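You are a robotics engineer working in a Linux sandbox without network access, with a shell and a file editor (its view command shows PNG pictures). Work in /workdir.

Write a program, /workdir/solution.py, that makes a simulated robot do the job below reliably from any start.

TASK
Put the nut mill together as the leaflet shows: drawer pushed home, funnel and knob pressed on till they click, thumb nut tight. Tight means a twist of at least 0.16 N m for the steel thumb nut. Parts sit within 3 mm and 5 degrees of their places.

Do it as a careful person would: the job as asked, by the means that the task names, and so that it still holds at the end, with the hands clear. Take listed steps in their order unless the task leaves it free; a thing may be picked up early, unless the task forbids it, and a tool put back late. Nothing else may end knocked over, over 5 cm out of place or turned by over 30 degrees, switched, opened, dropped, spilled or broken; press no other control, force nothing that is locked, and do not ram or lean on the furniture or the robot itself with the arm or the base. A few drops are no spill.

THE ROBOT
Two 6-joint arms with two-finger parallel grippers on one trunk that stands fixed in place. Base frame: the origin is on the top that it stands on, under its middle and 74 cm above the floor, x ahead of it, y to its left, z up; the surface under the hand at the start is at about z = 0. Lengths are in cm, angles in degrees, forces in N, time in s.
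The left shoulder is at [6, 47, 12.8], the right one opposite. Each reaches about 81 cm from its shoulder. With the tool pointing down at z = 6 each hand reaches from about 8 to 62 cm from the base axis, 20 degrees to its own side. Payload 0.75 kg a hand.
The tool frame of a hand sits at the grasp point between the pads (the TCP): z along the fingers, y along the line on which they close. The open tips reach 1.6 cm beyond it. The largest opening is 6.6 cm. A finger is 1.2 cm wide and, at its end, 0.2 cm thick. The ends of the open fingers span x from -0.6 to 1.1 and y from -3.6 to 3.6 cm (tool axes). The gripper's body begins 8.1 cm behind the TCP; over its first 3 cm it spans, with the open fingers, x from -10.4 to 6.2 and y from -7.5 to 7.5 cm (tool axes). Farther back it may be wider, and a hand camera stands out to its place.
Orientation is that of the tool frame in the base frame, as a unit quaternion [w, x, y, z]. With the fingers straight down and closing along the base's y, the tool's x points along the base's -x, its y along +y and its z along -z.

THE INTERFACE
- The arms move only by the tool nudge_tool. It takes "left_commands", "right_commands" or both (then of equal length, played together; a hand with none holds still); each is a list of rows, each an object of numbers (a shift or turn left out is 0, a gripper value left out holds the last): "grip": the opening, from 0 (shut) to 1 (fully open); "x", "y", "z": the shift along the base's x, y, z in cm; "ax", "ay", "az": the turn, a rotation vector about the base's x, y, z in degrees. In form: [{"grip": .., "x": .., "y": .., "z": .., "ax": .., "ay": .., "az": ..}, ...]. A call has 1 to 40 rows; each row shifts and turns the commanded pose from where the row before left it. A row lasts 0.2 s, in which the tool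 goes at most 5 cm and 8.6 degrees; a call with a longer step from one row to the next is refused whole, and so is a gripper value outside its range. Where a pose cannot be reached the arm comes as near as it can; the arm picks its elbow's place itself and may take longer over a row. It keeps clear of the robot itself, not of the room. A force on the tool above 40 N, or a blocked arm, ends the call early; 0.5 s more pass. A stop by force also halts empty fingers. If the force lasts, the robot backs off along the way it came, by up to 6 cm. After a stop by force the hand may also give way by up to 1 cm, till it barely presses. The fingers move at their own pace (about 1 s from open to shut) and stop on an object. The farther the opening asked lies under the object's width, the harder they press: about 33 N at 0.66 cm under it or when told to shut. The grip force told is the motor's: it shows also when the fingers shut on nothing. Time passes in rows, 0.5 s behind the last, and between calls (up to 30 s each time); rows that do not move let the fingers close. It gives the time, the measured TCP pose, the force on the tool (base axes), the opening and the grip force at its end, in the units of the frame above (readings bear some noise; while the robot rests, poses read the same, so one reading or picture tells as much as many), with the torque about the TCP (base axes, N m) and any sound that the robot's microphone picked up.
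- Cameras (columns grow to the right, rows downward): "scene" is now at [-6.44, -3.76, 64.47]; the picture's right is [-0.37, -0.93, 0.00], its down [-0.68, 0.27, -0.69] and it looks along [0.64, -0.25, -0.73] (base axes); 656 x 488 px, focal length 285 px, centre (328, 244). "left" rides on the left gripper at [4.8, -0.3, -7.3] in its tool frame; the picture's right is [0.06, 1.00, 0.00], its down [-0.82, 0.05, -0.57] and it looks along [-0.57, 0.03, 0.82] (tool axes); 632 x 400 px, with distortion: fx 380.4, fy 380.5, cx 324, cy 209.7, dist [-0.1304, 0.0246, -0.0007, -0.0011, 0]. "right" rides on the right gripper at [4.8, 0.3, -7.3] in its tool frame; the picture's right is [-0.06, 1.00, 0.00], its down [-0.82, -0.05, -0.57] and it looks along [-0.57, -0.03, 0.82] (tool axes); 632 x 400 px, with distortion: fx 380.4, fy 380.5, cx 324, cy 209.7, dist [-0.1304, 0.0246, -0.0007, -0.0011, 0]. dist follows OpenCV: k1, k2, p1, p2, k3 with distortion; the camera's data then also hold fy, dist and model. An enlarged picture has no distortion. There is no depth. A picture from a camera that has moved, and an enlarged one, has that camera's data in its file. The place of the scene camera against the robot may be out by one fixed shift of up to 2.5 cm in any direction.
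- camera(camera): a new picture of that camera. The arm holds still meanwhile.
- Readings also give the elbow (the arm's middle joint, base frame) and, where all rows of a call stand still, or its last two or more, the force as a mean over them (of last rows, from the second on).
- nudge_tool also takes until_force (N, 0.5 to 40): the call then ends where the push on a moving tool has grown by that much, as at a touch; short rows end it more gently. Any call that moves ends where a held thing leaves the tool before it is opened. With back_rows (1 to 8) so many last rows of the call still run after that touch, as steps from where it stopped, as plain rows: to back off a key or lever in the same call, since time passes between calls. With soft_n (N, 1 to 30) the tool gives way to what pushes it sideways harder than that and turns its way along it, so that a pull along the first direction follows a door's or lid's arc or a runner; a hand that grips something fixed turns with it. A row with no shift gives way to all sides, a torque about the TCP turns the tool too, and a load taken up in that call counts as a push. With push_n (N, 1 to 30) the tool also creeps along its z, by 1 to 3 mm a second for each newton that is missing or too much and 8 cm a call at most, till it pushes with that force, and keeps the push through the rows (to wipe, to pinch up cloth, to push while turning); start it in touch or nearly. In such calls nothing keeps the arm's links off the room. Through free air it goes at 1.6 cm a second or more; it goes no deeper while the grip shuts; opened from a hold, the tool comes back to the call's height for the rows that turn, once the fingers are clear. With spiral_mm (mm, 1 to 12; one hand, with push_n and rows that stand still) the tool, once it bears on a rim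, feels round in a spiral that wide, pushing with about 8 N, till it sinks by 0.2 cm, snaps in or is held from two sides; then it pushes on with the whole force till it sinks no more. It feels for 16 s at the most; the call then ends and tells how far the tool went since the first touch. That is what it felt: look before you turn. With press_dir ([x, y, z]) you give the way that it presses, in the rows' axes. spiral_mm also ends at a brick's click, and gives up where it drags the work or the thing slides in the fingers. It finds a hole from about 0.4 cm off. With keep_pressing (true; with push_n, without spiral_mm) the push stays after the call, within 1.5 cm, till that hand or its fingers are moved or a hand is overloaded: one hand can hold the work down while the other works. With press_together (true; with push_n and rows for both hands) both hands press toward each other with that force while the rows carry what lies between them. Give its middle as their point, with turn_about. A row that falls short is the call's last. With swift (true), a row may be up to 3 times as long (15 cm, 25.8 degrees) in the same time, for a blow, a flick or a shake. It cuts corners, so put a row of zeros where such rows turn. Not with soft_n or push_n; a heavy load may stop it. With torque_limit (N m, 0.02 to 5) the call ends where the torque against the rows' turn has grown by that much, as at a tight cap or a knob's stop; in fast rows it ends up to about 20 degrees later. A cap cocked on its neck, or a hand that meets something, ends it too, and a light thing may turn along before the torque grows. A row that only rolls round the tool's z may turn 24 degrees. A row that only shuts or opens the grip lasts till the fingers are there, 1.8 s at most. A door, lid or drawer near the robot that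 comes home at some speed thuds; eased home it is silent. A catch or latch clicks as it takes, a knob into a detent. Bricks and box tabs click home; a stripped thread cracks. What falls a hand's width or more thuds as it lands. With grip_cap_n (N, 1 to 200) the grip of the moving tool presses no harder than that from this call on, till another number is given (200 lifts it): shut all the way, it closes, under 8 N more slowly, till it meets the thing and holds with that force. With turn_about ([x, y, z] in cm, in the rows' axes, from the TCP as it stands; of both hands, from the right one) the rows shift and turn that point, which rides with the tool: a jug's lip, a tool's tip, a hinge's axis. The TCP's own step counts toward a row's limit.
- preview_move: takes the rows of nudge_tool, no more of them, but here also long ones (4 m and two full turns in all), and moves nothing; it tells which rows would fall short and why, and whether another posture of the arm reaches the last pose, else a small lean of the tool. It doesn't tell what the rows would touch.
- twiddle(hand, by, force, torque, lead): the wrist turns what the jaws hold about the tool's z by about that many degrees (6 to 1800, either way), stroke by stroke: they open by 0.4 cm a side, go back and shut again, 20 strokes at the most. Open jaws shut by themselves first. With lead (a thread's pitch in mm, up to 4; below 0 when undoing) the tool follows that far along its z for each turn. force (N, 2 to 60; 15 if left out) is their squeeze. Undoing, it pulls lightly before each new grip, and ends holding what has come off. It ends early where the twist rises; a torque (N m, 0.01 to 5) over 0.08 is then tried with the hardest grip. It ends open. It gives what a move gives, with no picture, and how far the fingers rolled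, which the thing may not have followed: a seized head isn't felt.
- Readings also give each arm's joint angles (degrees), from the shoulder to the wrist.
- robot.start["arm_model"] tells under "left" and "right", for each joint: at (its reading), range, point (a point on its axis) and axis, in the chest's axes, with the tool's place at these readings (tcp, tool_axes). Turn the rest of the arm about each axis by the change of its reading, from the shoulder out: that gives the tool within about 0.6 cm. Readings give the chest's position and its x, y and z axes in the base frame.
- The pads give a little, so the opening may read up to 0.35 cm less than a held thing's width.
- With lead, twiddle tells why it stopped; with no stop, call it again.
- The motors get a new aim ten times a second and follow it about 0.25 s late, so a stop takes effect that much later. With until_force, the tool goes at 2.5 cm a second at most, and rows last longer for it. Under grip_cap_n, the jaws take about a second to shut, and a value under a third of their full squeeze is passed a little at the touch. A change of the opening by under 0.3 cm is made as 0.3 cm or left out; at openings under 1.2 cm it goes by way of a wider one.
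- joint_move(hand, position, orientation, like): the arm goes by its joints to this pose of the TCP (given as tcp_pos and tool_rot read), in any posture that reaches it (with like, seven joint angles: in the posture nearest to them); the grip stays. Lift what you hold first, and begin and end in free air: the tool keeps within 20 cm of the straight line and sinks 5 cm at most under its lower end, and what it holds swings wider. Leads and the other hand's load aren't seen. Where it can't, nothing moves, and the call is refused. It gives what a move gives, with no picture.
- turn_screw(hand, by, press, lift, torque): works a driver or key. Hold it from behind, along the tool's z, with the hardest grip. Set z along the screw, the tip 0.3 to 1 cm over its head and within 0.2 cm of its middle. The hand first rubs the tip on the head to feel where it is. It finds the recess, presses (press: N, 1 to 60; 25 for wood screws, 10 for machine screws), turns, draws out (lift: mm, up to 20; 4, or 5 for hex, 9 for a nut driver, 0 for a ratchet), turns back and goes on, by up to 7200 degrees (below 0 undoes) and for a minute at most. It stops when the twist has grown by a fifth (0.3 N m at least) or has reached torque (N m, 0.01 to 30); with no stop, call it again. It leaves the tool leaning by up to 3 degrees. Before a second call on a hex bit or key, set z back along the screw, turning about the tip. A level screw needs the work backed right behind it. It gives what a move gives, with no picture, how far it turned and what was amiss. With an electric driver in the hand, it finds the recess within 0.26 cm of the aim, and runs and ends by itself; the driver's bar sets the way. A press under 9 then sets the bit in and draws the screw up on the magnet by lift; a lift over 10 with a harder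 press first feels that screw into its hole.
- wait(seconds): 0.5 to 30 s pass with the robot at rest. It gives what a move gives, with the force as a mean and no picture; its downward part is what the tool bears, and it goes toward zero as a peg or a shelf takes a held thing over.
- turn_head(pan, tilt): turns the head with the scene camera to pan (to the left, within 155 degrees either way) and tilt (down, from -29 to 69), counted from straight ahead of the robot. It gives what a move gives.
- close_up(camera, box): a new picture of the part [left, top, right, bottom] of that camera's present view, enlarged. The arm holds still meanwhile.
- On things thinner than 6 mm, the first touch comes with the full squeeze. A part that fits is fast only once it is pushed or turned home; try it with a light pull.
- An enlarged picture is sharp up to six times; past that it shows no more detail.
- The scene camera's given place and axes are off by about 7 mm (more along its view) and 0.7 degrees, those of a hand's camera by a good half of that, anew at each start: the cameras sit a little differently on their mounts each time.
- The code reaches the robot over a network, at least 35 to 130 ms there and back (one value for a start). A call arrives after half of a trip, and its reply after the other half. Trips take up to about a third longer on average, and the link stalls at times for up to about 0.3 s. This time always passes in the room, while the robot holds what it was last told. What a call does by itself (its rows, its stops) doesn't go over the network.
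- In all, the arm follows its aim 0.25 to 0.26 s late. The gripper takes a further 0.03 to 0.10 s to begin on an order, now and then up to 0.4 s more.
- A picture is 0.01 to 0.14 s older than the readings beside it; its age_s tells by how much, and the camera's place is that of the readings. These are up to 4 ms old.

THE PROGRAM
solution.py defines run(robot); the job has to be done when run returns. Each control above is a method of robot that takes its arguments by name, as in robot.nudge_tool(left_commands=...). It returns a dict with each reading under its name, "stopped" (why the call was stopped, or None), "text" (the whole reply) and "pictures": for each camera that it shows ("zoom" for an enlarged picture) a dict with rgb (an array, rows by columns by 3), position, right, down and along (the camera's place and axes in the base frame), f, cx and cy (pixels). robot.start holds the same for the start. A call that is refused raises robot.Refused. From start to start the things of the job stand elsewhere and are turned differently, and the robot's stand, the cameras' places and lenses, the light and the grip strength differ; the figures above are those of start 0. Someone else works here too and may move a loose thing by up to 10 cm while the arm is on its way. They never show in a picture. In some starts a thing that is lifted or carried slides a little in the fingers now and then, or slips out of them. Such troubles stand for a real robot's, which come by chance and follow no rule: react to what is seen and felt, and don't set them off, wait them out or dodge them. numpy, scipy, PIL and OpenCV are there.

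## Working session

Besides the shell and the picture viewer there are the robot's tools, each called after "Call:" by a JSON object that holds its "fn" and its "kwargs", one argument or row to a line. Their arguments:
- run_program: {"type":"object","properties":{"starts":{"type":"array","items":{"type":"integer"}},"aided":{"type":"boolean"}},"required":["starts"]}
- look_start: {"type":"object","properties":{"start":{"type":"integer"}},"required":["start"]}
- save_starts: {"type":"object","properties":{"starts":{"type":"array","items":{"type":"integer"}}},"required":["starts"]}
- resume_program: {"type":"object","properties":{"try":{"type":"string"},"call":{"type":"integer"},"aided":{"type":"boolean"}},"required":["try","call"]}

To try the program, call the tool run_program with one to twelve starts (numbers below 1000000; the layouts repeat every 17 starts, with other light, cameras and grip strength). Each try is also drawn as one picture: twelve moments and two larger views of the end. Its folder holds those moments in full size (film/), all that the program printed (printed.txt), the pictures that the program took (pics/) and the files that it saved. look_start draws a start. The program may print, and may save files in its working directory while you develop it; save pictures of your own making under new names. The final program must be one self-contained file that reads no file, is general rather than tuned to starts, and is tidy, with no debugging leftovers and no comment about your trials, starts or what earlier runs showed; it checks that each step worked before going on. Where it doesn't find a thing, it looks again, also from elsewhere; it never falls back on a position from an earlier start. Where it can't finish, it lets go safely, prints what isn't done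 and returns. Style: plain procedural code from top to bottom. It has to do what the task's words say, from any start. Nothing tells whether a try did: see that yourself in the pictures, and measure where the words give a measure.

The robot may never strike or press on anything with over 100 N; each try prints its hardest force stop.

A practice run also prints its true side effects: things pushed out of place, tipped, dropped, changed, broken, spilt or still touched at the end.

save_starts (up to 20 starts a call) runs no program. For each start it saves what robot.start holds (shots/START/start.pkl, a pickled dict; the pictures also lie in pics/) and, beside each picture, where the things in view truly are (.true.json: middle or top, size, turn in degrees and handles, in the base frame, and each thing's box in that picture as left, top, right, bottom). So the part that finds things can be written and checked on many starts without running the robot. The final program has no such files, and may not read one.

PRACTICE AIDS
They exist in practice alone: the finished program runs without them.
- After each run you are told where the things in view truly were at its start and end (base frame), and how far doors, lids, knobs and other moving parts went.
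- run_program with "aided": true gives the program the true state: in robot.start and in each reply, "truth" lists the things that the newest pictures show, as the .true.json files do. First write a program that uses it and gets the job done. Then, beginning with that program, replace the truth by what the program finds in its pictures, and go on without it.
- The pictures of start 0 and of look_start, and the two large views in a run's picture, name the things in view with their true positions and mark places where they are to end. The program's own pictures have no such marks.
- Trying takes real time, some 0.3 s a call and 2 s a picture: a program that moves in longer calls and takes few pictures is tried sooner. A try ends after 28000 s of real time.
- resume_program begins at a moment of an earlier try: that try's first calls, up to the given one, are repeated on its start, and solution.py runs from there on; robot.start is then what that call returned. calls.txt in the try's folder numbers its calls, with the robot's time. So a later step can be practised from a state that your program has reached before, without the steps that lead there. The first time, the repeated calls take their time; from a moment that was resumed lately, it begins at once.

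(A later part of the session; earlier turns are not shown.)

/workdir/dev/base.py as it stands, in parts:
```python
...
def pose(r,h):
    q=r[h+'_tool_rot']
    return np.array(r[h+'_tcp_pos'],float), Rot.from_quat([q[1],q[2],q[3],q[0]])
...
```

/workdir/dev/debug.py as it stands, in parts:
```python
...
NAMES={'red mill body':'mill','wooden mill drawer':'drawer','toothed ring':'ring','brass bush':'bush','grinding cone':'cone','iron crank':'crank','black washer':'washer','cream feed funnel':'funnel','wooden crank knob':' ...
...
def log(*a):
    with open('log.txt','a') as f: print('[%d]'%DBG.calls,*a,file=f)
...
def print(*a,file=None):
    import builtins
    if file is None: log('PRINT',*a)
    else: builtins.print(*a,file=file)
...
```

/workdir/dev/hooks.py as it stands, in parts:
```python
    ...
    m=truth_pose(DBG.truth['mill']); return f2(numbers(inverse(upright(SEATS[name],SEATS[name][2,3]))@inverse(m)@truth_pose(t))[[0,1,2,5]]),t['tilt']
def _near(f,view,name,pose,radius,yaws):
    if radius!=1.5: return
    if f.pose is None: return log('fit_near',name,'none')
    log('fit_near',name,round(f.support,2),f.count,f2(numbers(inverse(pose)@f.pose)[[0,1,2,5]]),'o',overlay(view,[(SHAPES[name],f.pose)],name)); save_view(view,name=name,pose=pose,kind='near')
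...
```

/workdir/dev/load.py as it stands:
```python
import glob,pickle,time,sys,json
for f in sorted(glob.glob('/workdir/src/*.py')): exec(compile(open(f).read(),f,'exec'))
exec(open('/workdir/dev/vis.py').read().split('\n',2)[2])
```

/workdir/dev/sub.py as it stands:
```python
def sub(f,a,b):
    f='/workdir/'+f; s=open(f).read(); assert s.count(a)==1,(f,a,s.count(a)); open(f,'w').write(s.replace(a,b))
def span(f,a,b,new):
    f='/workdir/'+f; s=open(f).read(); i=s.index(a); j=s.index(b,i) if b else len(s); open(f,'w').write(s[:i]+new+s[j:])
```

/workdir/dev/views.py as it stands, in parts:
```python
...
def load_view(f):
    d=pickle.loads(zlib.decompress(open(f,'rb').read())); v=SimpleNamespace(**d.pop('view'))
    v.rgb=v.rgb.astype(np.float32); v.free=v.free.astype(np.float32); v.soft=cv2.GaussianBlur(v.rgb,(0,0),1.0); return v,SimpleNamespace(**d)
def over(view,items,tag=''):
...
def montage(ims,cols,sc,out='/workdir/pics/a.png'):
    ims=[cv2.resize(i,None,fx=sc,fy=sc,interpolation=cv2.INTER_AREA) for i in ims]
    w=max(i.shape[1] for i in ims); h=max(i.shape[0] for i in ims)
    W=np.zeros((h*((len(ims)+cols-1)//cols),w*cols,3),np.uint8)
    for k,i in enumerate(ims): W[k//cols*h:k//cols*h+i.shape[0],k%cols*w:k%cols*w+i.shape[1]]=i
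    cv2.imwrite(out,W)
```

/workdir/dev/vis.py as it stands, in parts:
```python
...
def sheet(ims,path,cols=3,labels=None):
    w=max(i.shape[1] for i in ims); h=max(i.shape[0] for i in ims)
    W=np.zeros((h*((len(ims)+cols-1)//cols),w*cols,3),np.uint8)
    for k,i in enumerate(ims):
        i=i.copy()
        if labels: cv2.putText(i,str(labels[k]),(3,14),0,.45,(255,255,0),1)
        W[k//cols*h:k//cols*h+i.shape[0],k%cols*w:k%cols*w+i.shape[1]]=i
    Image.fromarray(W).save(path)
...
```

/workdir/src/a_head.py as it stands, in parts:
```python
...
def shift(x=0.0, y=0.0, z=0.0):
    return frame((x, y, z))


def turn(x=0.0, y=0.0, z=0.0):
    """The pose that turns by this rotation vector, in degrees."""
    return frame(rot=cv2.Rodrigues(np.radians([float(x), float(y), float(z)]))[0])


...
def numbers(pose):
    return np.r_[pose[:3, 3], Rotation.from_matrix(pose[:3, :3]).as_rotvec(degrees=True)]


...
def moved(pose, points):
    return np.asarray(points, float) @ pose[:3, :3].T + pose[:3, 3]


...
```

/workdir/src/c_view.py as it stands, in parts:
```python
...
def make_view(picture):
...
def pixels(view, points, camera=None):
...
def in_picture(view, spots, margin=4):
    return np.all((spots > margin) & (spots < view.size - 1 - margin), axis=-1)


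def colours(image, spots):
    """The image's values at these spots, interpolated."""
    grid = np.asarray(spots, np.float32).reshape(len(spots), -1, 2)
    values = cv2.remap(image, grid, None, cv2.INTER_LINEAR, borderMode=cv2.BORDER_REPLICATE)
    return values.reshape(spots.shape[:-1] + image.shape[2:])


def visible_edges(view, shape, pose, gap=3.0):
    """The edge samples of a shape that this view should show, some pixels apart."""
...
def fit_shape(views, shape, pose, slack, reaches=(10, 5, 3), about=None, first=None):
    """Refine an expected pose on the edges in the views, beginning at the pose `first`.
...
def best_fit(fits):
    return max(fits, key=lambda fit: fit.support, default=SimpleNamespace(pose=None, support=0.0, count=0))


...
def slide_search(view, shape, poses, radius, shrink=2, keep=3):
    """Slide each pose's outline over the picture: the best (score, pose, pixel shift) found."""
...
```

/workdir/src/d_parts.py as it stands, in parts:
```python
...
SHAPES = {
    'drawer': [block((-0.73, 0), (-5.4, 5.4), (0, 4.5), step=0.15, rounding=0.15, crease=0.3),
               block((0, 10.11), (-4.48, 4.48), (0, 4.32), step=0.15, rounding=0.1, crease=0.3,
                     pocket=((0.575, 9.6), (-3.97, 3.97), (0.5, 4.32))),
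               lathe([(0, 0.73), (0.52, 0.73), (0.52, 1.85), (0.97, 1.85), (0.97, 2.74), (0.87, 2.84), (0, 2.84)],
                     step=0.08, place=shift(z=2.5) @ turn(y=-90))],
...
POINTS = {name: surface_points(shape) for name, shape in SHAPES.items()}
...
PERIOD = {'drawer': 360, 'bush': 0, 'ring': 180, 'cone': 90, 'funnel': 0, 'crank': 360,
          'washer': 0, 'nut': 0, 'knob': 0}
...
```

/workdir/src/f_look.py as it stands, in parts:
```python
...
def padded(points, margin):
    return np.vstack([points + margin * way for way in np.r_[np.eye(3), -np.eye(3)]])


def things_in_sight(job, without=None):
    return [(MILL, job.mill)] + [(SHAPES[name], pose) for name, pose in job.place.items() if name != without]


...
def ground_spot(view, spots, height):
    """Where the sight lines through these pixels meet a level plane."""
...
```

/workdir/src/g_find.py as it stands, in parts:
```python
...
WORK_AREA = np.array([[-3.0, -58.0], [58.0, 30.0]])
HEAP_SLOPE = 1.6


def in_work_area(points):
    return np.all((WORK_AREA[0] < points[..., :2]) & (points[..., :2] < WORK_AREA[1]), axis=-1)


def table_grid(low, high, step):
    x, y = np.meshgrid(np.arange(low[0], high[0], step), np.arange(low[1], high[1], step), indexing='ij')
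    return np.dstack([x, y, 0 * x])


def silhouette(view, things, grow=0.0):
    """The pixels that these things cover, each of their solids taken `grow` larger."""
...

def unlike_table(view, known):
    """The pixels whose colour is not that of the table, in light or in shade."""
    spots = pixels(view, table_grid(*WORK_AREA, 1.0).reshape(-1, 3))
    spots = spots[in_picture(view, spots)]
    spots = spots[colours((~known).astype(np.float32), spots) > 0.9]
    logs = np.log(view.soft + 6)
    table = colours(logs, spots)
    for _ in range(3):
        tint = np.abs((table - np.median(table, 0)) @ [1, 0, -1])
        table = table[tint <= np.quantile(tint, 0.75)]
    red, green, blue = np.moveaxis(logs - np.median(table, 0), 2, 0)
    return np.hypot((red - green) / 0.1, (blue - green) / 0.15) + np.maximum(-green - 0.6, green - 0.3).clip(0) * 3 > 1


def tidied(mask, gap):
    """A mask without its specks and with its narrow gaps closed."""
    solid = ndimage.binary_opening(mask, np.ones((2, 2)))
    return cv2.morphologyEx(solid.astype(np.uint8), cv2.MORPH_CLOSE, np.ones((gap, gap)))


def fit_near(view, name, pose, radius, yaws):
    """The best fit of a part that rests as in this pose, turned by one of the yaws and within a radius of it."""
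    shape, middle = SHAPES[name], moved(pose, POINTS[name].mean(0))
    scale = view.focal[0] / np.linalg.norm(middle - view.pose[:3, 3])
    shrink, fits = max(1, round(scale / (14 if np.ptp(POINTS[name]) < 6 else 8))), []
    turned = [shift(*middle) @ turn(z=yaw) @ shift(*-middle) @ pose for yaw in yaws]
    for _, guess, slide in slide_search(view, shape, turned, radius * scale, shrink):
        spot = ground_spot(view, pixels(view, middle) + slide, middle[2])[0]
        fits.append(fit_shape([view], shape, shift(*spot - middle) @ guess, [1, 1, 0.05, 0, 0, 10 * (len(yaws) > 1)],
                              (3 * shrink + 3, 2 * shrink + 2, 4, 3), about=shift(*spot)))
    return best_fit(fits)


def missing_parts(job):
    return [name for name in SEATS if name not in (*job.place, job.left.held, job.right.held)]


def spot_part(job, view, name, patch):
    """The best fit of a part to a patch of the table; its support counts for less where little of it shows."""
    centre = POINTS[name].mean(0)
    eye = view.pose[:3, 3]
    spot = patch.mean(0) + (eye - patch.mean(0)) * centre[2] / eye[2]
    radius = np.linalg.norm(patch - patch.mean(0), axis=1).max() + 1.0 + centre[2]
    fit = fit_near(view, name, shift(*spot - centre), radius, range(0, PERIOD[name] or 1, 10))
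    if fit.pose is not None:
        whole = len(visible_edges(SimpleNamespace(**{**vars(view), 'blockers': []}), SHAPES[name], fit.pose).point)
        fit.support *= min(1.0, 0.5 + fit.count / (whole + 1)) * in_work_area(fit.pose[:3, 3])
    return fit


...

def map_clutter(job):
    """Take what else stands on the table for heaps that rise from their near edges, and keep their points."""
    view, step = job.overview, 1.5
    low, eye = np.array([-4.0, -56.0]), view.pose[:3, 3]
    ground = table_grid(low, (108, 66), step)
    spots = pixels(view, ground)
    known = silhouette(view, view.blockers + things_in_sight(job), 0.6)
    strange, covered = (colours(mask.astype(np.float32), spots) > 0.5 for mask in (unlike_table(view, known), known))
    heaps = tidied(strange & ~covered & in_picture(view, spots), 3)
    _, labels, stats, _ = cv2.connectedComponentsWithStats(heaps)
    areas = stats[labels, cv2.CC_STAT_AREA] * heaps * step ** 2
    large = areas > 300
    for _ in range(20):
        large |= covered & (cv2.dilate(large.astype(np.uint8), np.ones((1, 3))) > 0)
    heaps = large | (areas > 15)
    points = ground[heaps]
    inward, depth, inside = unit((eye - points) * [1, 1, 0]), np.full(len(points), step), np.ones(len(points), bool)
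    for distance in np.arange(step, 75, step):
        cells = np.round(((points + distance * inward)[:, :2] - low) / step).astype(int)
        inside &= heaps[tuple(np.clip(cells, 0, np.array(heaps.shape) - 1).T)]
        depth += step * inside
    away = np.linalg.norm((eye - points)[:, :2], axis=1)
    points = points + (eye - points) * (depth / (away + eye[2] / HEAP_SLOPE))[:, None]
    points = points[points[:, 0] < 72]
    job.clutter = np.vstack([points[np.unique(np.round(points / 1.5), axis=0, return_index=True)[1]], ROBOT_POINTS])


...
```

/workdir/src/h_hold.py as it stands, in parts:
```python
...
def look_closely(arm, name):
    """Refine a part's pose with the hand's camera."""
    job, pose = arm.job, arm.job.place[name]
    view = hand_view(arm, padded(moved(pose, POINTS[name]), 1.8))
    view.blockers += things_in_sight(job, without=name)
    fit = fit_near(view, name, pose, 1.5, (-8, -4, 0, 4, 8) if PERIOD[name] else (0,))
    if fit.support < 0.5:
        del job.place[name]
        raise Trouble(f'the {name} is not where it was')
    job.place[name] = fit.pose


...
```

```bash
cd /workdir; cat > dev/t8.py <<'E'
exec(open('/workdir/dev/views.py').read())
run=sys.argv[1]; ids=[int(a) for a in sys.argv[4:]]
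ims=[]
for f in sorted(glob.glob('/workdir/runs/%s/v*.pkz'%run)):
    v,d=load_view(f)
    if v.id in ids:
        ims.append(over(v,[(SHAPES[n],p) for n,p in getattr(d,'place',{}).items()],'%d %s'%(v.id,d.kind)))
montage(ims,int(sys.argv[2]),float(sys.argv[3]))
E
python3 dev/t8.py 027_start1 3 0.7 43 44 45 46 47 48 49 50 51; grep "spot scene" runs/027_start1/log.txt runs/027_start5/log.txt runs/027_start0/log.txt
```

```text
runs/027_start1/log.txt:[52] spot scene 43 cpu 48 ['bush 0.96@44(39,0)', 'funnel 0.77@44(36,-33)', 'crank 0.52@44(52,-15)', 'nut 0.73@44(58,-41)', 'funnel 0.77@44(36,-33)', 'crank 0.52@44(52,-15)', 'nut 0.73@44(58,-41)', 'crank 0.52@44(52,-15)', 'nut 0.73@44(58,-41)', 'crank 0.52@44(52,-15)', 'drawer 0.62@45(15,4)', 'crank 0.55@45(15,1)', 'knob 0.53@45(16,1)', 'washer 0.51@46(33,-36)', 'knob 0.60@46(34,-38)', 'washer 0.51@47(30,24)', 'ring 0.87@48(49,12)', 'crank 0.51@49(33,-49)', 'washer 0.62@49(34,-49)', 'knob 0.96@49(33,-48)', 'washer 0.72@49(33,-49)', 'cone 0.85@50(15,-11)'] missing ['drawer', 'crank'] o 2
runs/027_start5/log.txt:[52] spot scene 42 cpu 41 ['drawer 0.52@43(58,-7)', 'bush 0.92@43(46,0)', 'crank 0.57@43(53,-9)', 'drawer 0.52@43(58,-7)', 'crank 0.57@43(53,-9)', 'drawer 0.51@44(31,1)', 'crank 0.54@44(32,5)', 'washer 0.56@44(31,1)', 'nut 0.62@44(42,-3)', 'knob 0.57@44(35,-2)', 'funnel 0.83@45(38,-40)', 'crank 0.64@45(38,-53)', 'washer 0.57@45(36,-42)', 'washer 0.55@46(30,24)', 'knob 0.51@46(29,23)', 'crank 0.79@47(38,-53)', 'washer 0.51@47(39,-53)', 'nut 0.53@47(38,-52)', 'knob 0.56@47(37,-51)', 'ring 0.88@48(22,12)', 'washer 0.63@49(26,-37)', 'knob 0.94@49(25,-36)', 'nut 0.54@49(25,-36)', 'nut 0.94@50(24,-28)', 'cone 0.93@51(35,11)', 'washer 0.54@51(40,13)', 'washer 0.96@52(9,-26)'] missing ['drawer'] o 2
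runs/027_start0/log.txt:[49] spot scene 41 cpu 36 ['funnel 0.83@42(41,-35)', 'drawer 0.91@43(26,3)', 'bush 0.94@43(34,13)', 'knob 0.54@43(25,4)', 'drawer 0.91@43(26,3)', 'washer 0.60@43(44,-5)', 'knob 0.62@43(46,11)', 'knob 0.51@43(24,3)', 'cone 0.50@44(57,-5)', 'crank 0.57@44(54,-7)', 'washer 0.93@44(45,-5)', 'cone 0.50@44(57,-5)', 'crank 0.57@44(54,-7)', 'ring 0.89@46(49,10)', 'cone 0.87@46(39,14)', 'knob 0.55@46(50,9)', 'crank 0.89@47(24,-34)', 'nut 0.93@47(20,-27)', 'knob 0.59@47(19,-26)', 'crank 0.89@47(24,-34)', 'knob 0.53@47(23,-34)', 'knob 0.52@47(27,-39)', 'knob 0.95@48(40,-49)', 'cone 0.90@49(39,14)'] missing [] o 2
```

View /workdir/pics/a.png

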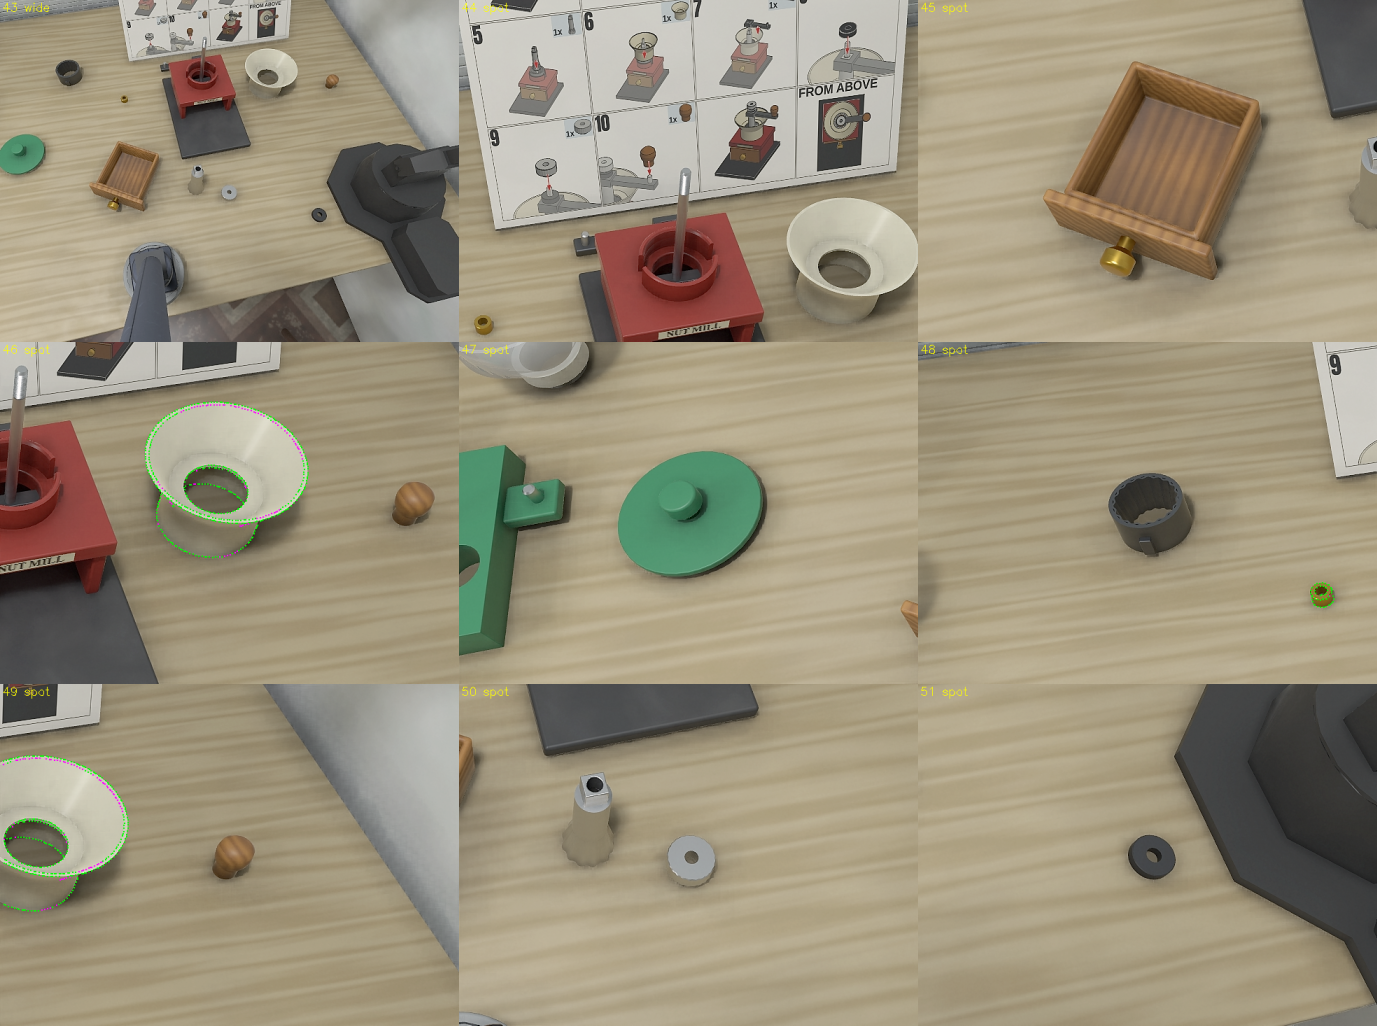

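```bash
cd /workdir; cat > dev/t9.py <<'E'
exec(open('/workdir/dev/views.py').read())
ims=[]
for run,i in (('027_start1',45),('027_start5',44)):
    v,d=load_view('/workdir/runs/%s/v%04d.pkz'%(run,i))
    job=SimpleNamespace()
    t=time.time(); f=spot_part(job,v,'drawer',d.patch); print(f.support,f.count,numbers(f.pose),time.time()-t)
    ims.append(over(v,[(SHAPES['drawer'],f.pose)]))
    g=best_fit(fit_shape([v],SHAPES['drawer'],f.pose@shift(5)@turn(z=y)@shift(-5+x),[1,1,.3,1,1,10],(20,14,10,6,4,3)) for y in (-5,0,5) for x in (-.5,0,.5)); print(g.support,numbers(g.pose))
    ims.append(over(v,[(SHAPES['drawer'],g.pose)]))
montage(ims,2,.9)
E
python3 dev/t9.py
```

```text
0.6239782016348774 858 [ 15.04   4.12  -0.03   0.     0.   -32.05] 1.4324662685394287
0.8373493975903614 [ 15.24   4.33  -0.21   0.32   0.05 -31.99]
0.5128205128205129 761 [31.27  1.    0.01  0.    0.   -8.84] 2.2020609378814697
0.6991010047593866 [31.62  0.51 -0.1   0.13  0.71 -4.23]
```

View /workdir/pics/a.png

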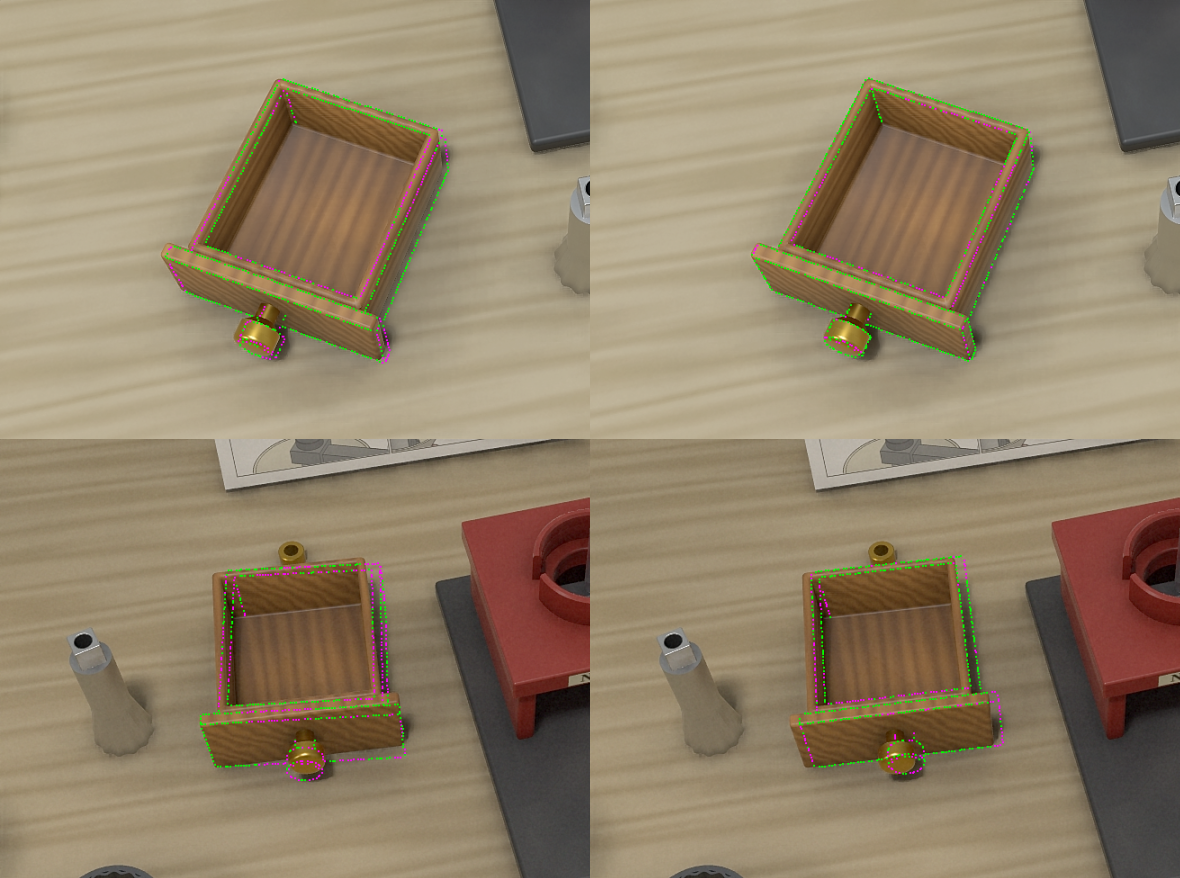

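```bash
cd /workdir; cat dev/t5.py | head -30; ls shots/0 shots/0/pics; python3 -c "
import json; t=json.load(open('/workdir/shots/0/pics/000_scene.true.json')); print(str(t)[:700])"
```

```text
exec(open('/workdir/dev/views.py').read())
ims=[]
for s in range(int(sys.argv[1]),int(sys.argv[2])):
    st=pickle.load(open('/workdir/shots/%d/start.pkl'%s,'rb')); v=make_view(st['pictures']['scene'])
    m=unlike_table(v,np.zeros(v.rgb.shape[:2],bool))
    im=v.rgb[...,::-1].astype(np.uint8).copy(); im[m]=im[m]*.4+np.array([150,0,150])
    sp=pixels(v,table_grid(*WORK_AREA,2).reshape(-1,3)); lo=np.maximum(sp.min(0),0).astype(int); hi=sp.max(0).astype(int)
    ims.append(im[lo[1]:lo[1]+260,lo[0]:lo[0]+440])
montage(ims,3,1)
shots/0:
pics
start.pkl

shots/0/pics:
000_left.json
000_left.png
000_left.true.json
000_right.json
000_right.png
000_right.true.json
000_scene.json
000_scene.png
000_scene.true.json
{'time_s': 0.0, 'things': [{'name': 'red mill body', 'centre': [33.6, -17.5, 9.2], 'size': [15.0, 21.8, 18.5], 'yaw': -94.0, 'tilt': 0, 'foot_top_z': [0.0, 18.5], 'box': [281, 226, 358, 330]}, {'name': 'wooden mill drawer', 'centre': [28.9, 3.1, 2.3], 'size': [10.8, 12.9, 4.5], 'yaw': -100.0, 'tilt': 0, 'foot_top_z': [0.0, 4.5], 'box': [212, 293, 265, 351]}, {'name': 'toothed ring', 'centre': [47.5, 10.5, 1.5], 'size': [6.5, 5.5, 3.0], 'yaw': -2.0, 'tilt': 0, 'foot_top_z': [0.0, 3.0], 'box': [188, 262, 214, 286]}, {'name': 'brass bush', 'centre': [32.3, 13.6, 0.5], 'size': [1.6, 1.6, 1.0], 'yaw': -131.0, 'tilt': 0, 'foot_top_z': [0.0, 1.0], 'box': [190, 325, 198, 333]}, {'name': 'grinding co
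```

```bash
cd /workdir; cat > dev/t10.py <<'E'
exec(open('/workdir/dev/views.py').read())
exec(open('/workdir/dev/debug.py').read().split('def note_truth')[0])
res={}
for s in range(17):
    st=pickle.load(open('/workdir/shots/%d/start.pkl'%s,'rb')); v=make_view(st['pictures']['scene'])
    T=json.load(open('/workdir/shots/%d/pics/000_scene.true.json'%s))['things']
    spots = pixels(v, table_grid(*WORK_AREA, 1.0).reshape(-1, 3)); spots = spots[in_picture(v, spots)]
    logs=np.log(v.rgb+6); table=colours(logs,spots)
    for _ in range(3):
        tint = np.abs((table - np.median(table, 0)) @ [1, 0, -1]); table = table[tint <= np.quantile(tint, 0.75)]
    L=logs-np.median(table,0); m=unlike_table(v,np.zeros(v.rgb.shape[:2],bool))
    for t in T:
        if t['name'] in NAMES:
            l,tp,r,b=t['box']; p=L[tp:b,l:r][m[tp:b,l:r]]
            if len(p)>5: q=np.median(p,0); res.setdefault(NAMES[t['name']],[]).append((q[1],q[0]-q[1],q[2]-q[1]))
for n,r in res.items(): r=np.array(r); print(n,len(r),np.quantile(r,.1,0),np.median(r,0),np.quantile(r,.9,0))
E
python3 dev/t10.py
```

```text
Traceback (most recent call last):
  File "/workdir/dev/t10.py", line 14, in <module>
    l,tp,r,b=t['box']; p=L[tp:b,l:r][m[tp:b,l:r]]
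             ~^^^^^^^
KeyError: 'box'
```

```bash
cd /workdir; sed -i "s/if t\['name'\] in NAMES:/if t['name'] in NAMES and 'box' in t:/" dev/t10.py; python3 dev/t10.py
```

```text
mill 17 [-0.965  0.031  0.172] [-0.933  0.057  0.21 ] [-0.899  0.079  0.235]
drawer 17 [-0.707  0.22  -0.232] [-0.565  0.238 -0.184] [-0.52   0.253 -0.135]
ring 17 [-1.545 -0.051  0.028] [-1.262 -0.025  0.041] [-1.126 -0.012  0.106]
bush 12 [-0.538  0.056 -0.502] [-0.48   0.106 -0.386] [-0.285  0.132 -0.307]
cone 17 [-0.415 -0.091  0.145] [-0.171 -0.076  0.171] [-0.038 -0.055  0.209]
crank 17 [-0.976 -0.14   0.168] [-0.833 -0.118  0.235] [-0.701 -0.099  0.254]
washer 16 [-1.14  -0.122  0.178] [-1.055 -0.09   0.221] [-0.862 -0.046  0.246]
funnel 17 [ 0.019 -0.082  0.102] [ 0.244 -0.08   0.111] [ 0.274 -0.076  0.127]
knob 16 [-0.595  0.21  -0.313] [-0.468  0.232 -0.253] [-0.379  0.253 -0.223]
nut 16 [-0.105 -0.123  0.217] [-0.04  -0.112  0.233] [ 0.056 -0.104  0.247]
```

```bash
cd /workdir; cat > dev/t9.py <<'E'
exec(open('/workdir/dev/views.py').read())
ims=[]
for run,i in (('027_start1',45),('027_start5',44),('027_start0',43)):
    v,d=load_view('/workdir/runs/%s/v%04d.pkz'%(run,i))
    job=SimpleNamespace(); S=SHAPES['drawer']
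    t=time.time(); f=spot_part(job,v,'drawer',d.patch); print(f.support,f.count,numbers(f.pose),time.time()-t)
    middle=moved(f.pose,POINTS['drawer'].mean(0))
    for shrink in (1,2):
      for sc,g,sl in slide_search(v,S,[shift(*middle)@turn(z=y)@shift(*-middle)@f.pose for y in range(-8,9,2)],25,shrink,keep=4):
        spot = ground_spot(v, pixels(v, middle) + sl, middle[2])[0]; g=shift(*spot-middle)@g
        a=fit_shape([v],S,g,[1,1,.15,0,0,10],(3*shrink+3,2*shrink+2,4,3),about=shift(*spot)); b=fit_shape([v],S,g,[1,1,.15,0,0,10],(4,3,3),about=shift(*spot))
        print('  ',shrink,'%.3f'%sc,numbers(g)[[0,1,5]],'%.2f'%a.support,numbers(a.pose)[[0,1,2,5]],'%.2f'%b.support,numbers(b.pose)[[0,1,2,5]])
E
python3 dev/t9.py
```

```text
0.6239782016348774 858 [ 15.04   4.12  -0.03   0.     0.   -32.05] 1.495532751083374
   1 0.493 [ 15.13   4.28 -32.05] 0.83 [ 15.23   4.32  -0.19 -32.06] 0.83 [ 15.23   4.32  -0.19 -32.06]
   1 0.448 [ 14.97   4.   -32.05] 0.63 [ 15.04   4.02  -0.18 -32.09] 0.63 [ 15.04   4.02  -0.18 -32.1 ]
   1 0.369 [ 15.09   4.16 -34.05] 0.61 [ 15.08   4.1   -0.18 -32.06] 0.50 [ 15.1    4.15  -0.12 -33.08]
   1 0.366 [ 14.94   4.   -30.05] 0.65 [ 15.09   4.2   -0.06 -31.7 ] 0.52 [ 14.91   4.02  -0.02 -29.88]
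   2 0.540 [ 15.17   4.28 -32.05] 0.83 [ 15.23   4.32  -0.19 -32.06] 0.83 [ 15.23   4.32  -0.19 -32.06]
   2 0.521 [ 14.91   3.96 -32.05] 0.63 [ 15.04   4.02  -0.18 -32.1 ] 0.67 [ 15.03   4.01  -0.18 -32.16]
   2 0.479 [ 15.1    4.2  -34.05] 0.59 [ 15.09   4.11  -0.18 -32.09] 0.60 [ 15.08   4.12  -0.14 -32.39]
   2 0.470 [ 14.99   4.04 -30.05] 0.83 [ 15.22   4.31  -0.19 -32.05] 0.59 [ 15.01   4.16   0.07 -31.29]
0.5128205128205129 761 [31.27  1.    0.01  0.    0.   -8.84] 2.2384750843048096
   1 0.466 [31.62  1.06 -4.84] 0.88 [31.7   1.   -0.18 -4.23] 0.88 [31.7   1.   -0.18 -4.23]
   1 0.377 [31.61  0.96 -2.84] 0.88 [31.7   1.   -0.18 -4.23] 0.88 [31.7   1.   -0.18 -4.22]
   1 0.376 [31.58  0.6  -4.84] 0.68 [31.68  0.5  -0.2  -4.25] 0.68 [31.67  0.5  -0.2  -4.25]
   1 0.365 [31.11  1.08 -4.84] 0.72 [31.25  1.03 -0.15 -4.24] 0.72 [31.25  1.03 -0.15 -4.24]
   2 0.487 [31.56  1.07 -4.84] 0.88 [31.7   1.   -0.18 -4.23] 0.87 [31.7   1.   -0.18 -4.23]
   2 0.438 [31.55  0.97 -2.84] 0.88 [31.7   1.   -0.18 -4.23] 0.88 [31.7   1.   -0.18 -4.22]
   2 0.422 [31.47  0.67 -4.84] 0.68 [31.67  0.5  -0.2  -4.26] 0.67 [31.66  0.51 -0.18 -4.28]
   2 0.409 [31.5   0.86 -6.84] 0.45 [31.56  0.77 -0.01 -6.02] 0.42 [31.5   0.93 -0.01 -6.99]
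0.9105352460280735 845 [ 26.47   3.4   -0.05   0.     0.   -11.15] 1.446753740310669
   1 0.550 [ 26.47   3.4  -11.15] 0.91 [ 26.6    3.43  -0.27 -11.15] 0.91 [ 26.6    3.43  -0.27 -11.15]
   1 0.397 [ 26.4    3.06 -11.15] 0.68 [ 26.52   3.05  -0.27 -11.33] 0.68 [ 26.52   3.05  -0.27 -11.32]
   1 0.358 [ 26.51   3.32 -13.15] 0.48 [ 26.56   3.34  -0.14 -12.94] 0.49 [ 26.57   3.34  -0.14 -12.95]
   1 0.356 [ 26.07   3.5  -11.15] 0.70 [ 26.04   3.49  -0.06 -11.2 ] 0.70 [ 26.05   3.49  -0.06 -11.2 ]
   2 0.547 [ 26.47   3.4  -11.15] 0.91 [ 26.6    3.43  -0.27 -11.15] 0.91 [ 26.6    3.43  -0.27 -11.15]
   2 0.473 [ 26.38   2.97 -11.15] 0.67 [ 26.52   3.04  -0.27 -11.34] 0.67 [ 26.52   3.04  -0.27 -11.32]
   2 0.457 [ 26.44   3.24 -13.15] 0.68 [ 26.52   3.05  -0.27 -11.35] 0.69 [ 26.51   3.07  -0.25 -11.56]
   2 0.453 [26.44  3.22 -9.15] 0.91 [ 26.6    3.43  -0.27 -11.15] 0.92 [ 26.59   3.43  -0.26 -11.13]
```

```bash
cd /workdir; cat > /tmp/e.py <<'E'
exec(open('/workdir/dev/sub.py').read())
f='src/g_find.py'
sub(f,"HEAP_SLOPE = 1.6\n","""HEAP_SLOPE = 1.6
TABLE, WARM, DARK, PALE = range(4)
TONES = {'drawer': WARM, 'bush': WARM, 'ring': DARK, 'cone': PALE, 'funnel': PALE, 'crank': DARK,
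         'washer': DARK, 'nut': PALE, 'knob': WARM}
""")
span(f,"def unlike_table","def tidied",'''def tones(view, known):
    """For each pixel whether it has the table's colour, in light or in shade, or a warm, dark or pale one."""
    spots = pixels(view, table_grid(*WORK_AREA, 1.0).reshape(-1, 3))
    spots = spots[in_picture(view, spots)]
    spots = spots[colours((~known).astype(np.float32), spots) > 0.9]
    logs = np.log(view.soft + 6)
    table = colours(logs, spots)
    for _ in range(3):
        tint = np.abs((table - np.median(table, 0)) @ [1, 0, -1])
        table = table[tint <= np.quantile(tint, 0.75)]
    red, green, blue = np.moveaxis(logs - np.median(table, 0), 2, 0)
    odd = np.hypot((red - green) / 0.1, (blue - green) / 0.15) + np.maximum(-green - 0.6, green - 0.3).clip(0) * 3
    return np.select([known | (odd < 1), red - blue > 0.15, green < -0.55], [TABLE, WARM, DARK], PALE)


def stands_free(tone, mask):
    """Whether some table shows round these pixels, as it does not round a drawing on a sheet."""
    inner, outer = (cv2.dilate(mask.astype(np.uint8), np.ones((size, size))) > 0 for size in (5, 11))
    return np.mean(tone[outer & ~inner] == TABLE) > 0.25


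''')
span(f,"def fit_near","def missing_parts",'''def fit_near(view, name, pose, radius, yaws=None):
    """The best fit of a part that rests as in this pose, turned by one of the yaws and within a radius of it."""
    shape, middle = SHAPES[name], moved(pose, POINTS[name].mean(0))
    scale = view.focal[0] / np.linalg.norm(middle - view.pose[:3, 3])
    shrink, fits = max(1, round(scale / (14 if np.ptp(POINTS[name]) < 6 else 8))), []
    yaws = yaws or (range(-8, 9, 2) if PERIOD[name] else [0])
    turned = [shift(*middle) @ turn(z=yaw) @ shift(*-middle) @ pose for yaw in yaws]
    for _, guess, slide in slide_search(view, shape, turned, radius * scale, shrink):
        spot = ground_spot(view, pixels(view, middle) + slide, middle[2])[0]
        fits.append(fit_shape([view], shape, shift(*spot - middle) @ guess, [1, 1, 0.05, 0, 0, 10 * (len(yaws) > 1)],
                              (3 * shrink + 3, 2 * shrink + 2, 4, 3), about=shift(*spot)))
    return best_fit(fits)


''')
span(f,"    if fit.pose is not None:\n        whole","def map_clutter",'''    if fit.support > 0.4:
        fit = best_fit([fit, fit_near(view, name, fit.pose, 1.0)])
        whole = len(visible_edges(SimpleNamespace(**{**vars(view), 'blockers': []}), SHAPES[name], fit.pose).point)
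        fit.support *= min(1.0, 0.5 + fit.count / (whole + 1)) * in_work_area(fit.pose[:3, 3])
    return fit


def patches(view, tone):
    """The patches of one tone in the work area, as points on the table: large ones first, but huge ones last."""
    found = []
    for shade in (WARM, DARK, PALE):
        count, labels = cv2.connectedComponents(tidied(tone == shade, 5))
        for label in range(1, count):
            patch = ground_spot(view, np.argwhere(labels == label)[:, ::-1], 0.0)
            each = (np.linalg.norm(patch.mean(0) - view.pose[:3, 3]) / view.focal[0]) ** 2
            inside = patch[in_work_area(patch)]
            if len(inside) * each > 0.4 and stands_free(tone, labels == label):
                found.append((len(patch) * each, shade, inside, each))
    return [item[1:] for item in sorted(found, key=lambda item: (item[0] > 200, -item[0]))]


def spot_parts(job, view, look):
    """Look closely, by `look`, at each patch in the view that is not table, for the parts that are missing."""
    tone = tones(view, silhouette(view, view.blockers + things_in_sight(job), 0.35) | (view.free < 1))
    for shade, patch, pixel_area in patches(view, tone):
        close = None
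        while True:
            spots = np.round(pixels(view, patch)).astype(int).clip(0, view.size - 1)
            patch = patch[~silhouette(view, things_in_sight(job), 0.35)[spots[:, 1], spots[:, 0]]]
            names = [name for name in missing_parts(job)
                     if TONES[name] == shade and len(patch) * pixel_area > 0.3 + 0.015 * np.ptp(POINTS[name]) ** 2]
            if not names:
                break
            close = close or look(padded(patch, 2.5))
            sight = SimpleNamespace(**{**vars(close), 'blockers': close.blockers + things_in_sight(job),
                                       'free': close.free * ~silhouette(close, things_in_sight(job), 0.1)})
            fits = {name: spot_part(job, sight, name, patch) for name in names}
            fits = {name: fit for name, fit in fits.items()
                    if fit.support > 0.7 and stands_free(tone, silhouette(view, [(SHAPES[name], fit.pose)]))}
            if not fits:
                break
            name = max(fits, key=lambda each: fits[each].support)
            job.place[name] = fits[name].pose


''')
sub(f,"(unlike_table(view, known), known))\n    heaps = tidied(strange & ~covered & in_picture","(tones(view, known) > 0, known))\n    heaps = tidied(strange & in_picture")
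sub('src/h_hold.py',"1.5, (-8, -4, 0, 4, 8) if PERIOD[name] else (0,))","1.5)")
sub('dev/hooks.py',"def _near(f,view,name,pose,radius,yaws):","def _near(f,view,name,pose,radius,yaws=None):")
E
python3 /tmp/e.py; cat > dev/t11.py <<'E'
exec(open('/workdir/dev/views.py').read())
run=sys.argv[1]
V=[load_view(f) for f in sorted(glob.glob('/workdir/runs/%s/v*.pkz'%run))]
ims=[]
_s=spot_part
def spot_part(job,view,name,patch):
    f=_s(job,view,name,patch); print('%s %.2f@%d(%.0f,%.0f)'%(name,f.support,view.id,*patch.mean(0)[:2]),end=', '); return f
for k,(v,d) in enumerate(V):
    if d.kind!='wide' or (len(sys.argv)>2 and str(v.id) not in sys.argv[2:]): continue
    tiles=[v]
    for w,dd in V[k+1:]:
        if dd.kind!='spot': break
        w.blockers=v.blockers; w.free=np.ones_like(w.free) if w.camera=='scene' else w.free; tiles.append(w)
    job=SimpleNamespace(mill=d.mill,place=dict(d.place),fitted=[],left=SimpleNamespace(held=None),right=SimpleNamespace(held=None))
    def look(p): return max([w for w in tiles if in_picture(w,pixels(w,p)).mean()>.9] or [v],key=lambda w:w.focal[0])
    t=time.time(); tone=tones(v, silhouette(v, v.blockers + things_in_sight(job), 0.35) | (v.free < 1)); spot_parts(job,v,look); print('\n',v.id,'missing',missing_parts(job),'%.0f s'%(time.time()-t))
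    im=over(v,[(SHAPES[n],p) for n,p in job.place.items()],str(v.id)); ims+=[im,np.array([(90,90,90),(0,128,255),(0,0,0),(255,255,255)],np.uint8)[tone]]
montage(ims,4,.5)
E
python3 dev/t11.py 027_start5 42;python3 dev/t11.py 027_start0; python3 dev/t11.py 027_start1 43 74 87 94
```

```text
drawer 0.89@44(38,1), bush 0.93@44(38,1), knob 0.56@44(38,1), drawer 0.89@44(37,1), knob 0.54@44(37,1), cone 0.35@45(44,-45), funnel 0.83@45(44,-45), nut 0.38@45(44,-45), cone 0.27@46(29,23), nut 0.38@46(29,23), ring 0.30@45(35,-52), crank 0.77@45(35,-52), washer 0.50@45(35,-52), ring 0.91@46(23,13), washer 0.45@46(23,13), knob 0.96@47(26,-37), cone 0.32@49(25,-29), nut 0.95@49(25,-29), cone 0.88@44(41,13), washer 0.96@52(9,-26), 
 42 missing [] 13 s
drawer 0.91@43(32,3), bush 0.94@43(32,3), knob 0.54@43(32,3), drawer 0.91@43(32,3), knob 0.54@43(32,3), cone 0.33@45(31,23), funnel 0.20@45(31,23), nut 0.36@45(31,23), ring 0.88@49(50,10), crank 0.37@49(50,10), washer 0.37@49(50,10), crank 0.90@47(26,-37), washer 0.48@47(26,-37), knob 0.95@48(41,-51), cone 0.30@47(21,-27), funnel 0.16@47(21,-27), nut 0.93@47(21,-27), cone 0.90@49(45,17), funnel 0.24@49(45,17), washer 0.93@44(45,-5), funnel 0.90@41(52,-24), 
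 41 missing [] 13 s
drawer 0.81@45(20,2), bush 0.58@45(20,2), knob 0.50@45(20,2), cone 0.54@46(42,-37), funnel 0.84@46(42,-37), nut 0.47@46(42,-37), cone 0.31@47(30,24), nut 0.35@47(30,24), ring 0.88@48(51,13), crank 0.50@48(51,13), washer 0.35@48(51,13), bush 0.57@46(34,-50), knob 0.99@46(34,-50), cone 0.86@50(12,-17), nut 0.90@50(12,-17), crank 0.16@51(4,-33), washer 0.92@51(4,-33), cone 0.86@50(18,-12), bush 0.93@52(40,0), crank 0.39@52(47,-11), 
 43 missing ['crank'] 13 s
crank 0.00@82(9,2), drawer 0.00@74(20,5), crank 0.00@76(14,8), crank 0.87@80(47,-17), drawer 0.39@77(52,-28), 
 74 missing ['drawer'] 6 s

 87 missing ['drawer'] 0 s
drawer 0.00@100(55,-30), 
 94 missing ['drawer'] 2 s
```

View /workdir/pics/a.png

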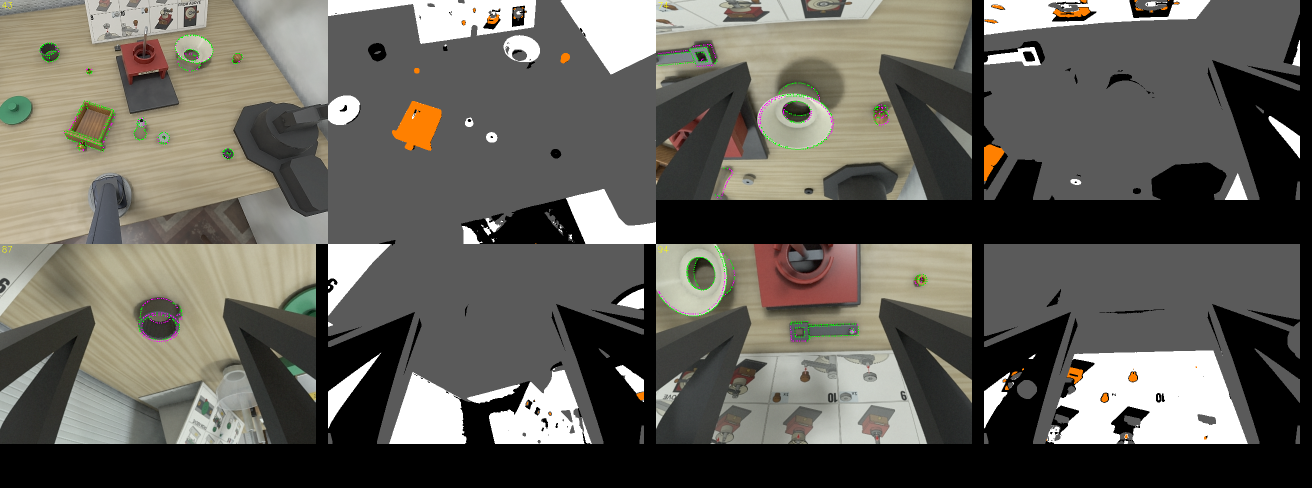

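```bash
cd /workdir; cat > dev/t9.py <<'E'
exec(open('/workdir/dev/views.py').read())
v,d=load_view('/workdir/runs/027_start1/v0094.pkz')
im=over(v,[]); im[v.free<1]=im[v.free<1]*.6+np.array([0,0,100])
for p in v.blockers[0][0]:
    u=pixels(v,moved(v.tool,p.corners)); 
print(len(v.blockers), v.blockers[0][0][0].corners)
montage([im],1,1)
E
python3 dev/t9.py
```

```text
1 [[ 0.78 -3.27  1.48]
 [-0.3  -3.27  1.48]
 [-3.   -4.   -6.8 ]]
```

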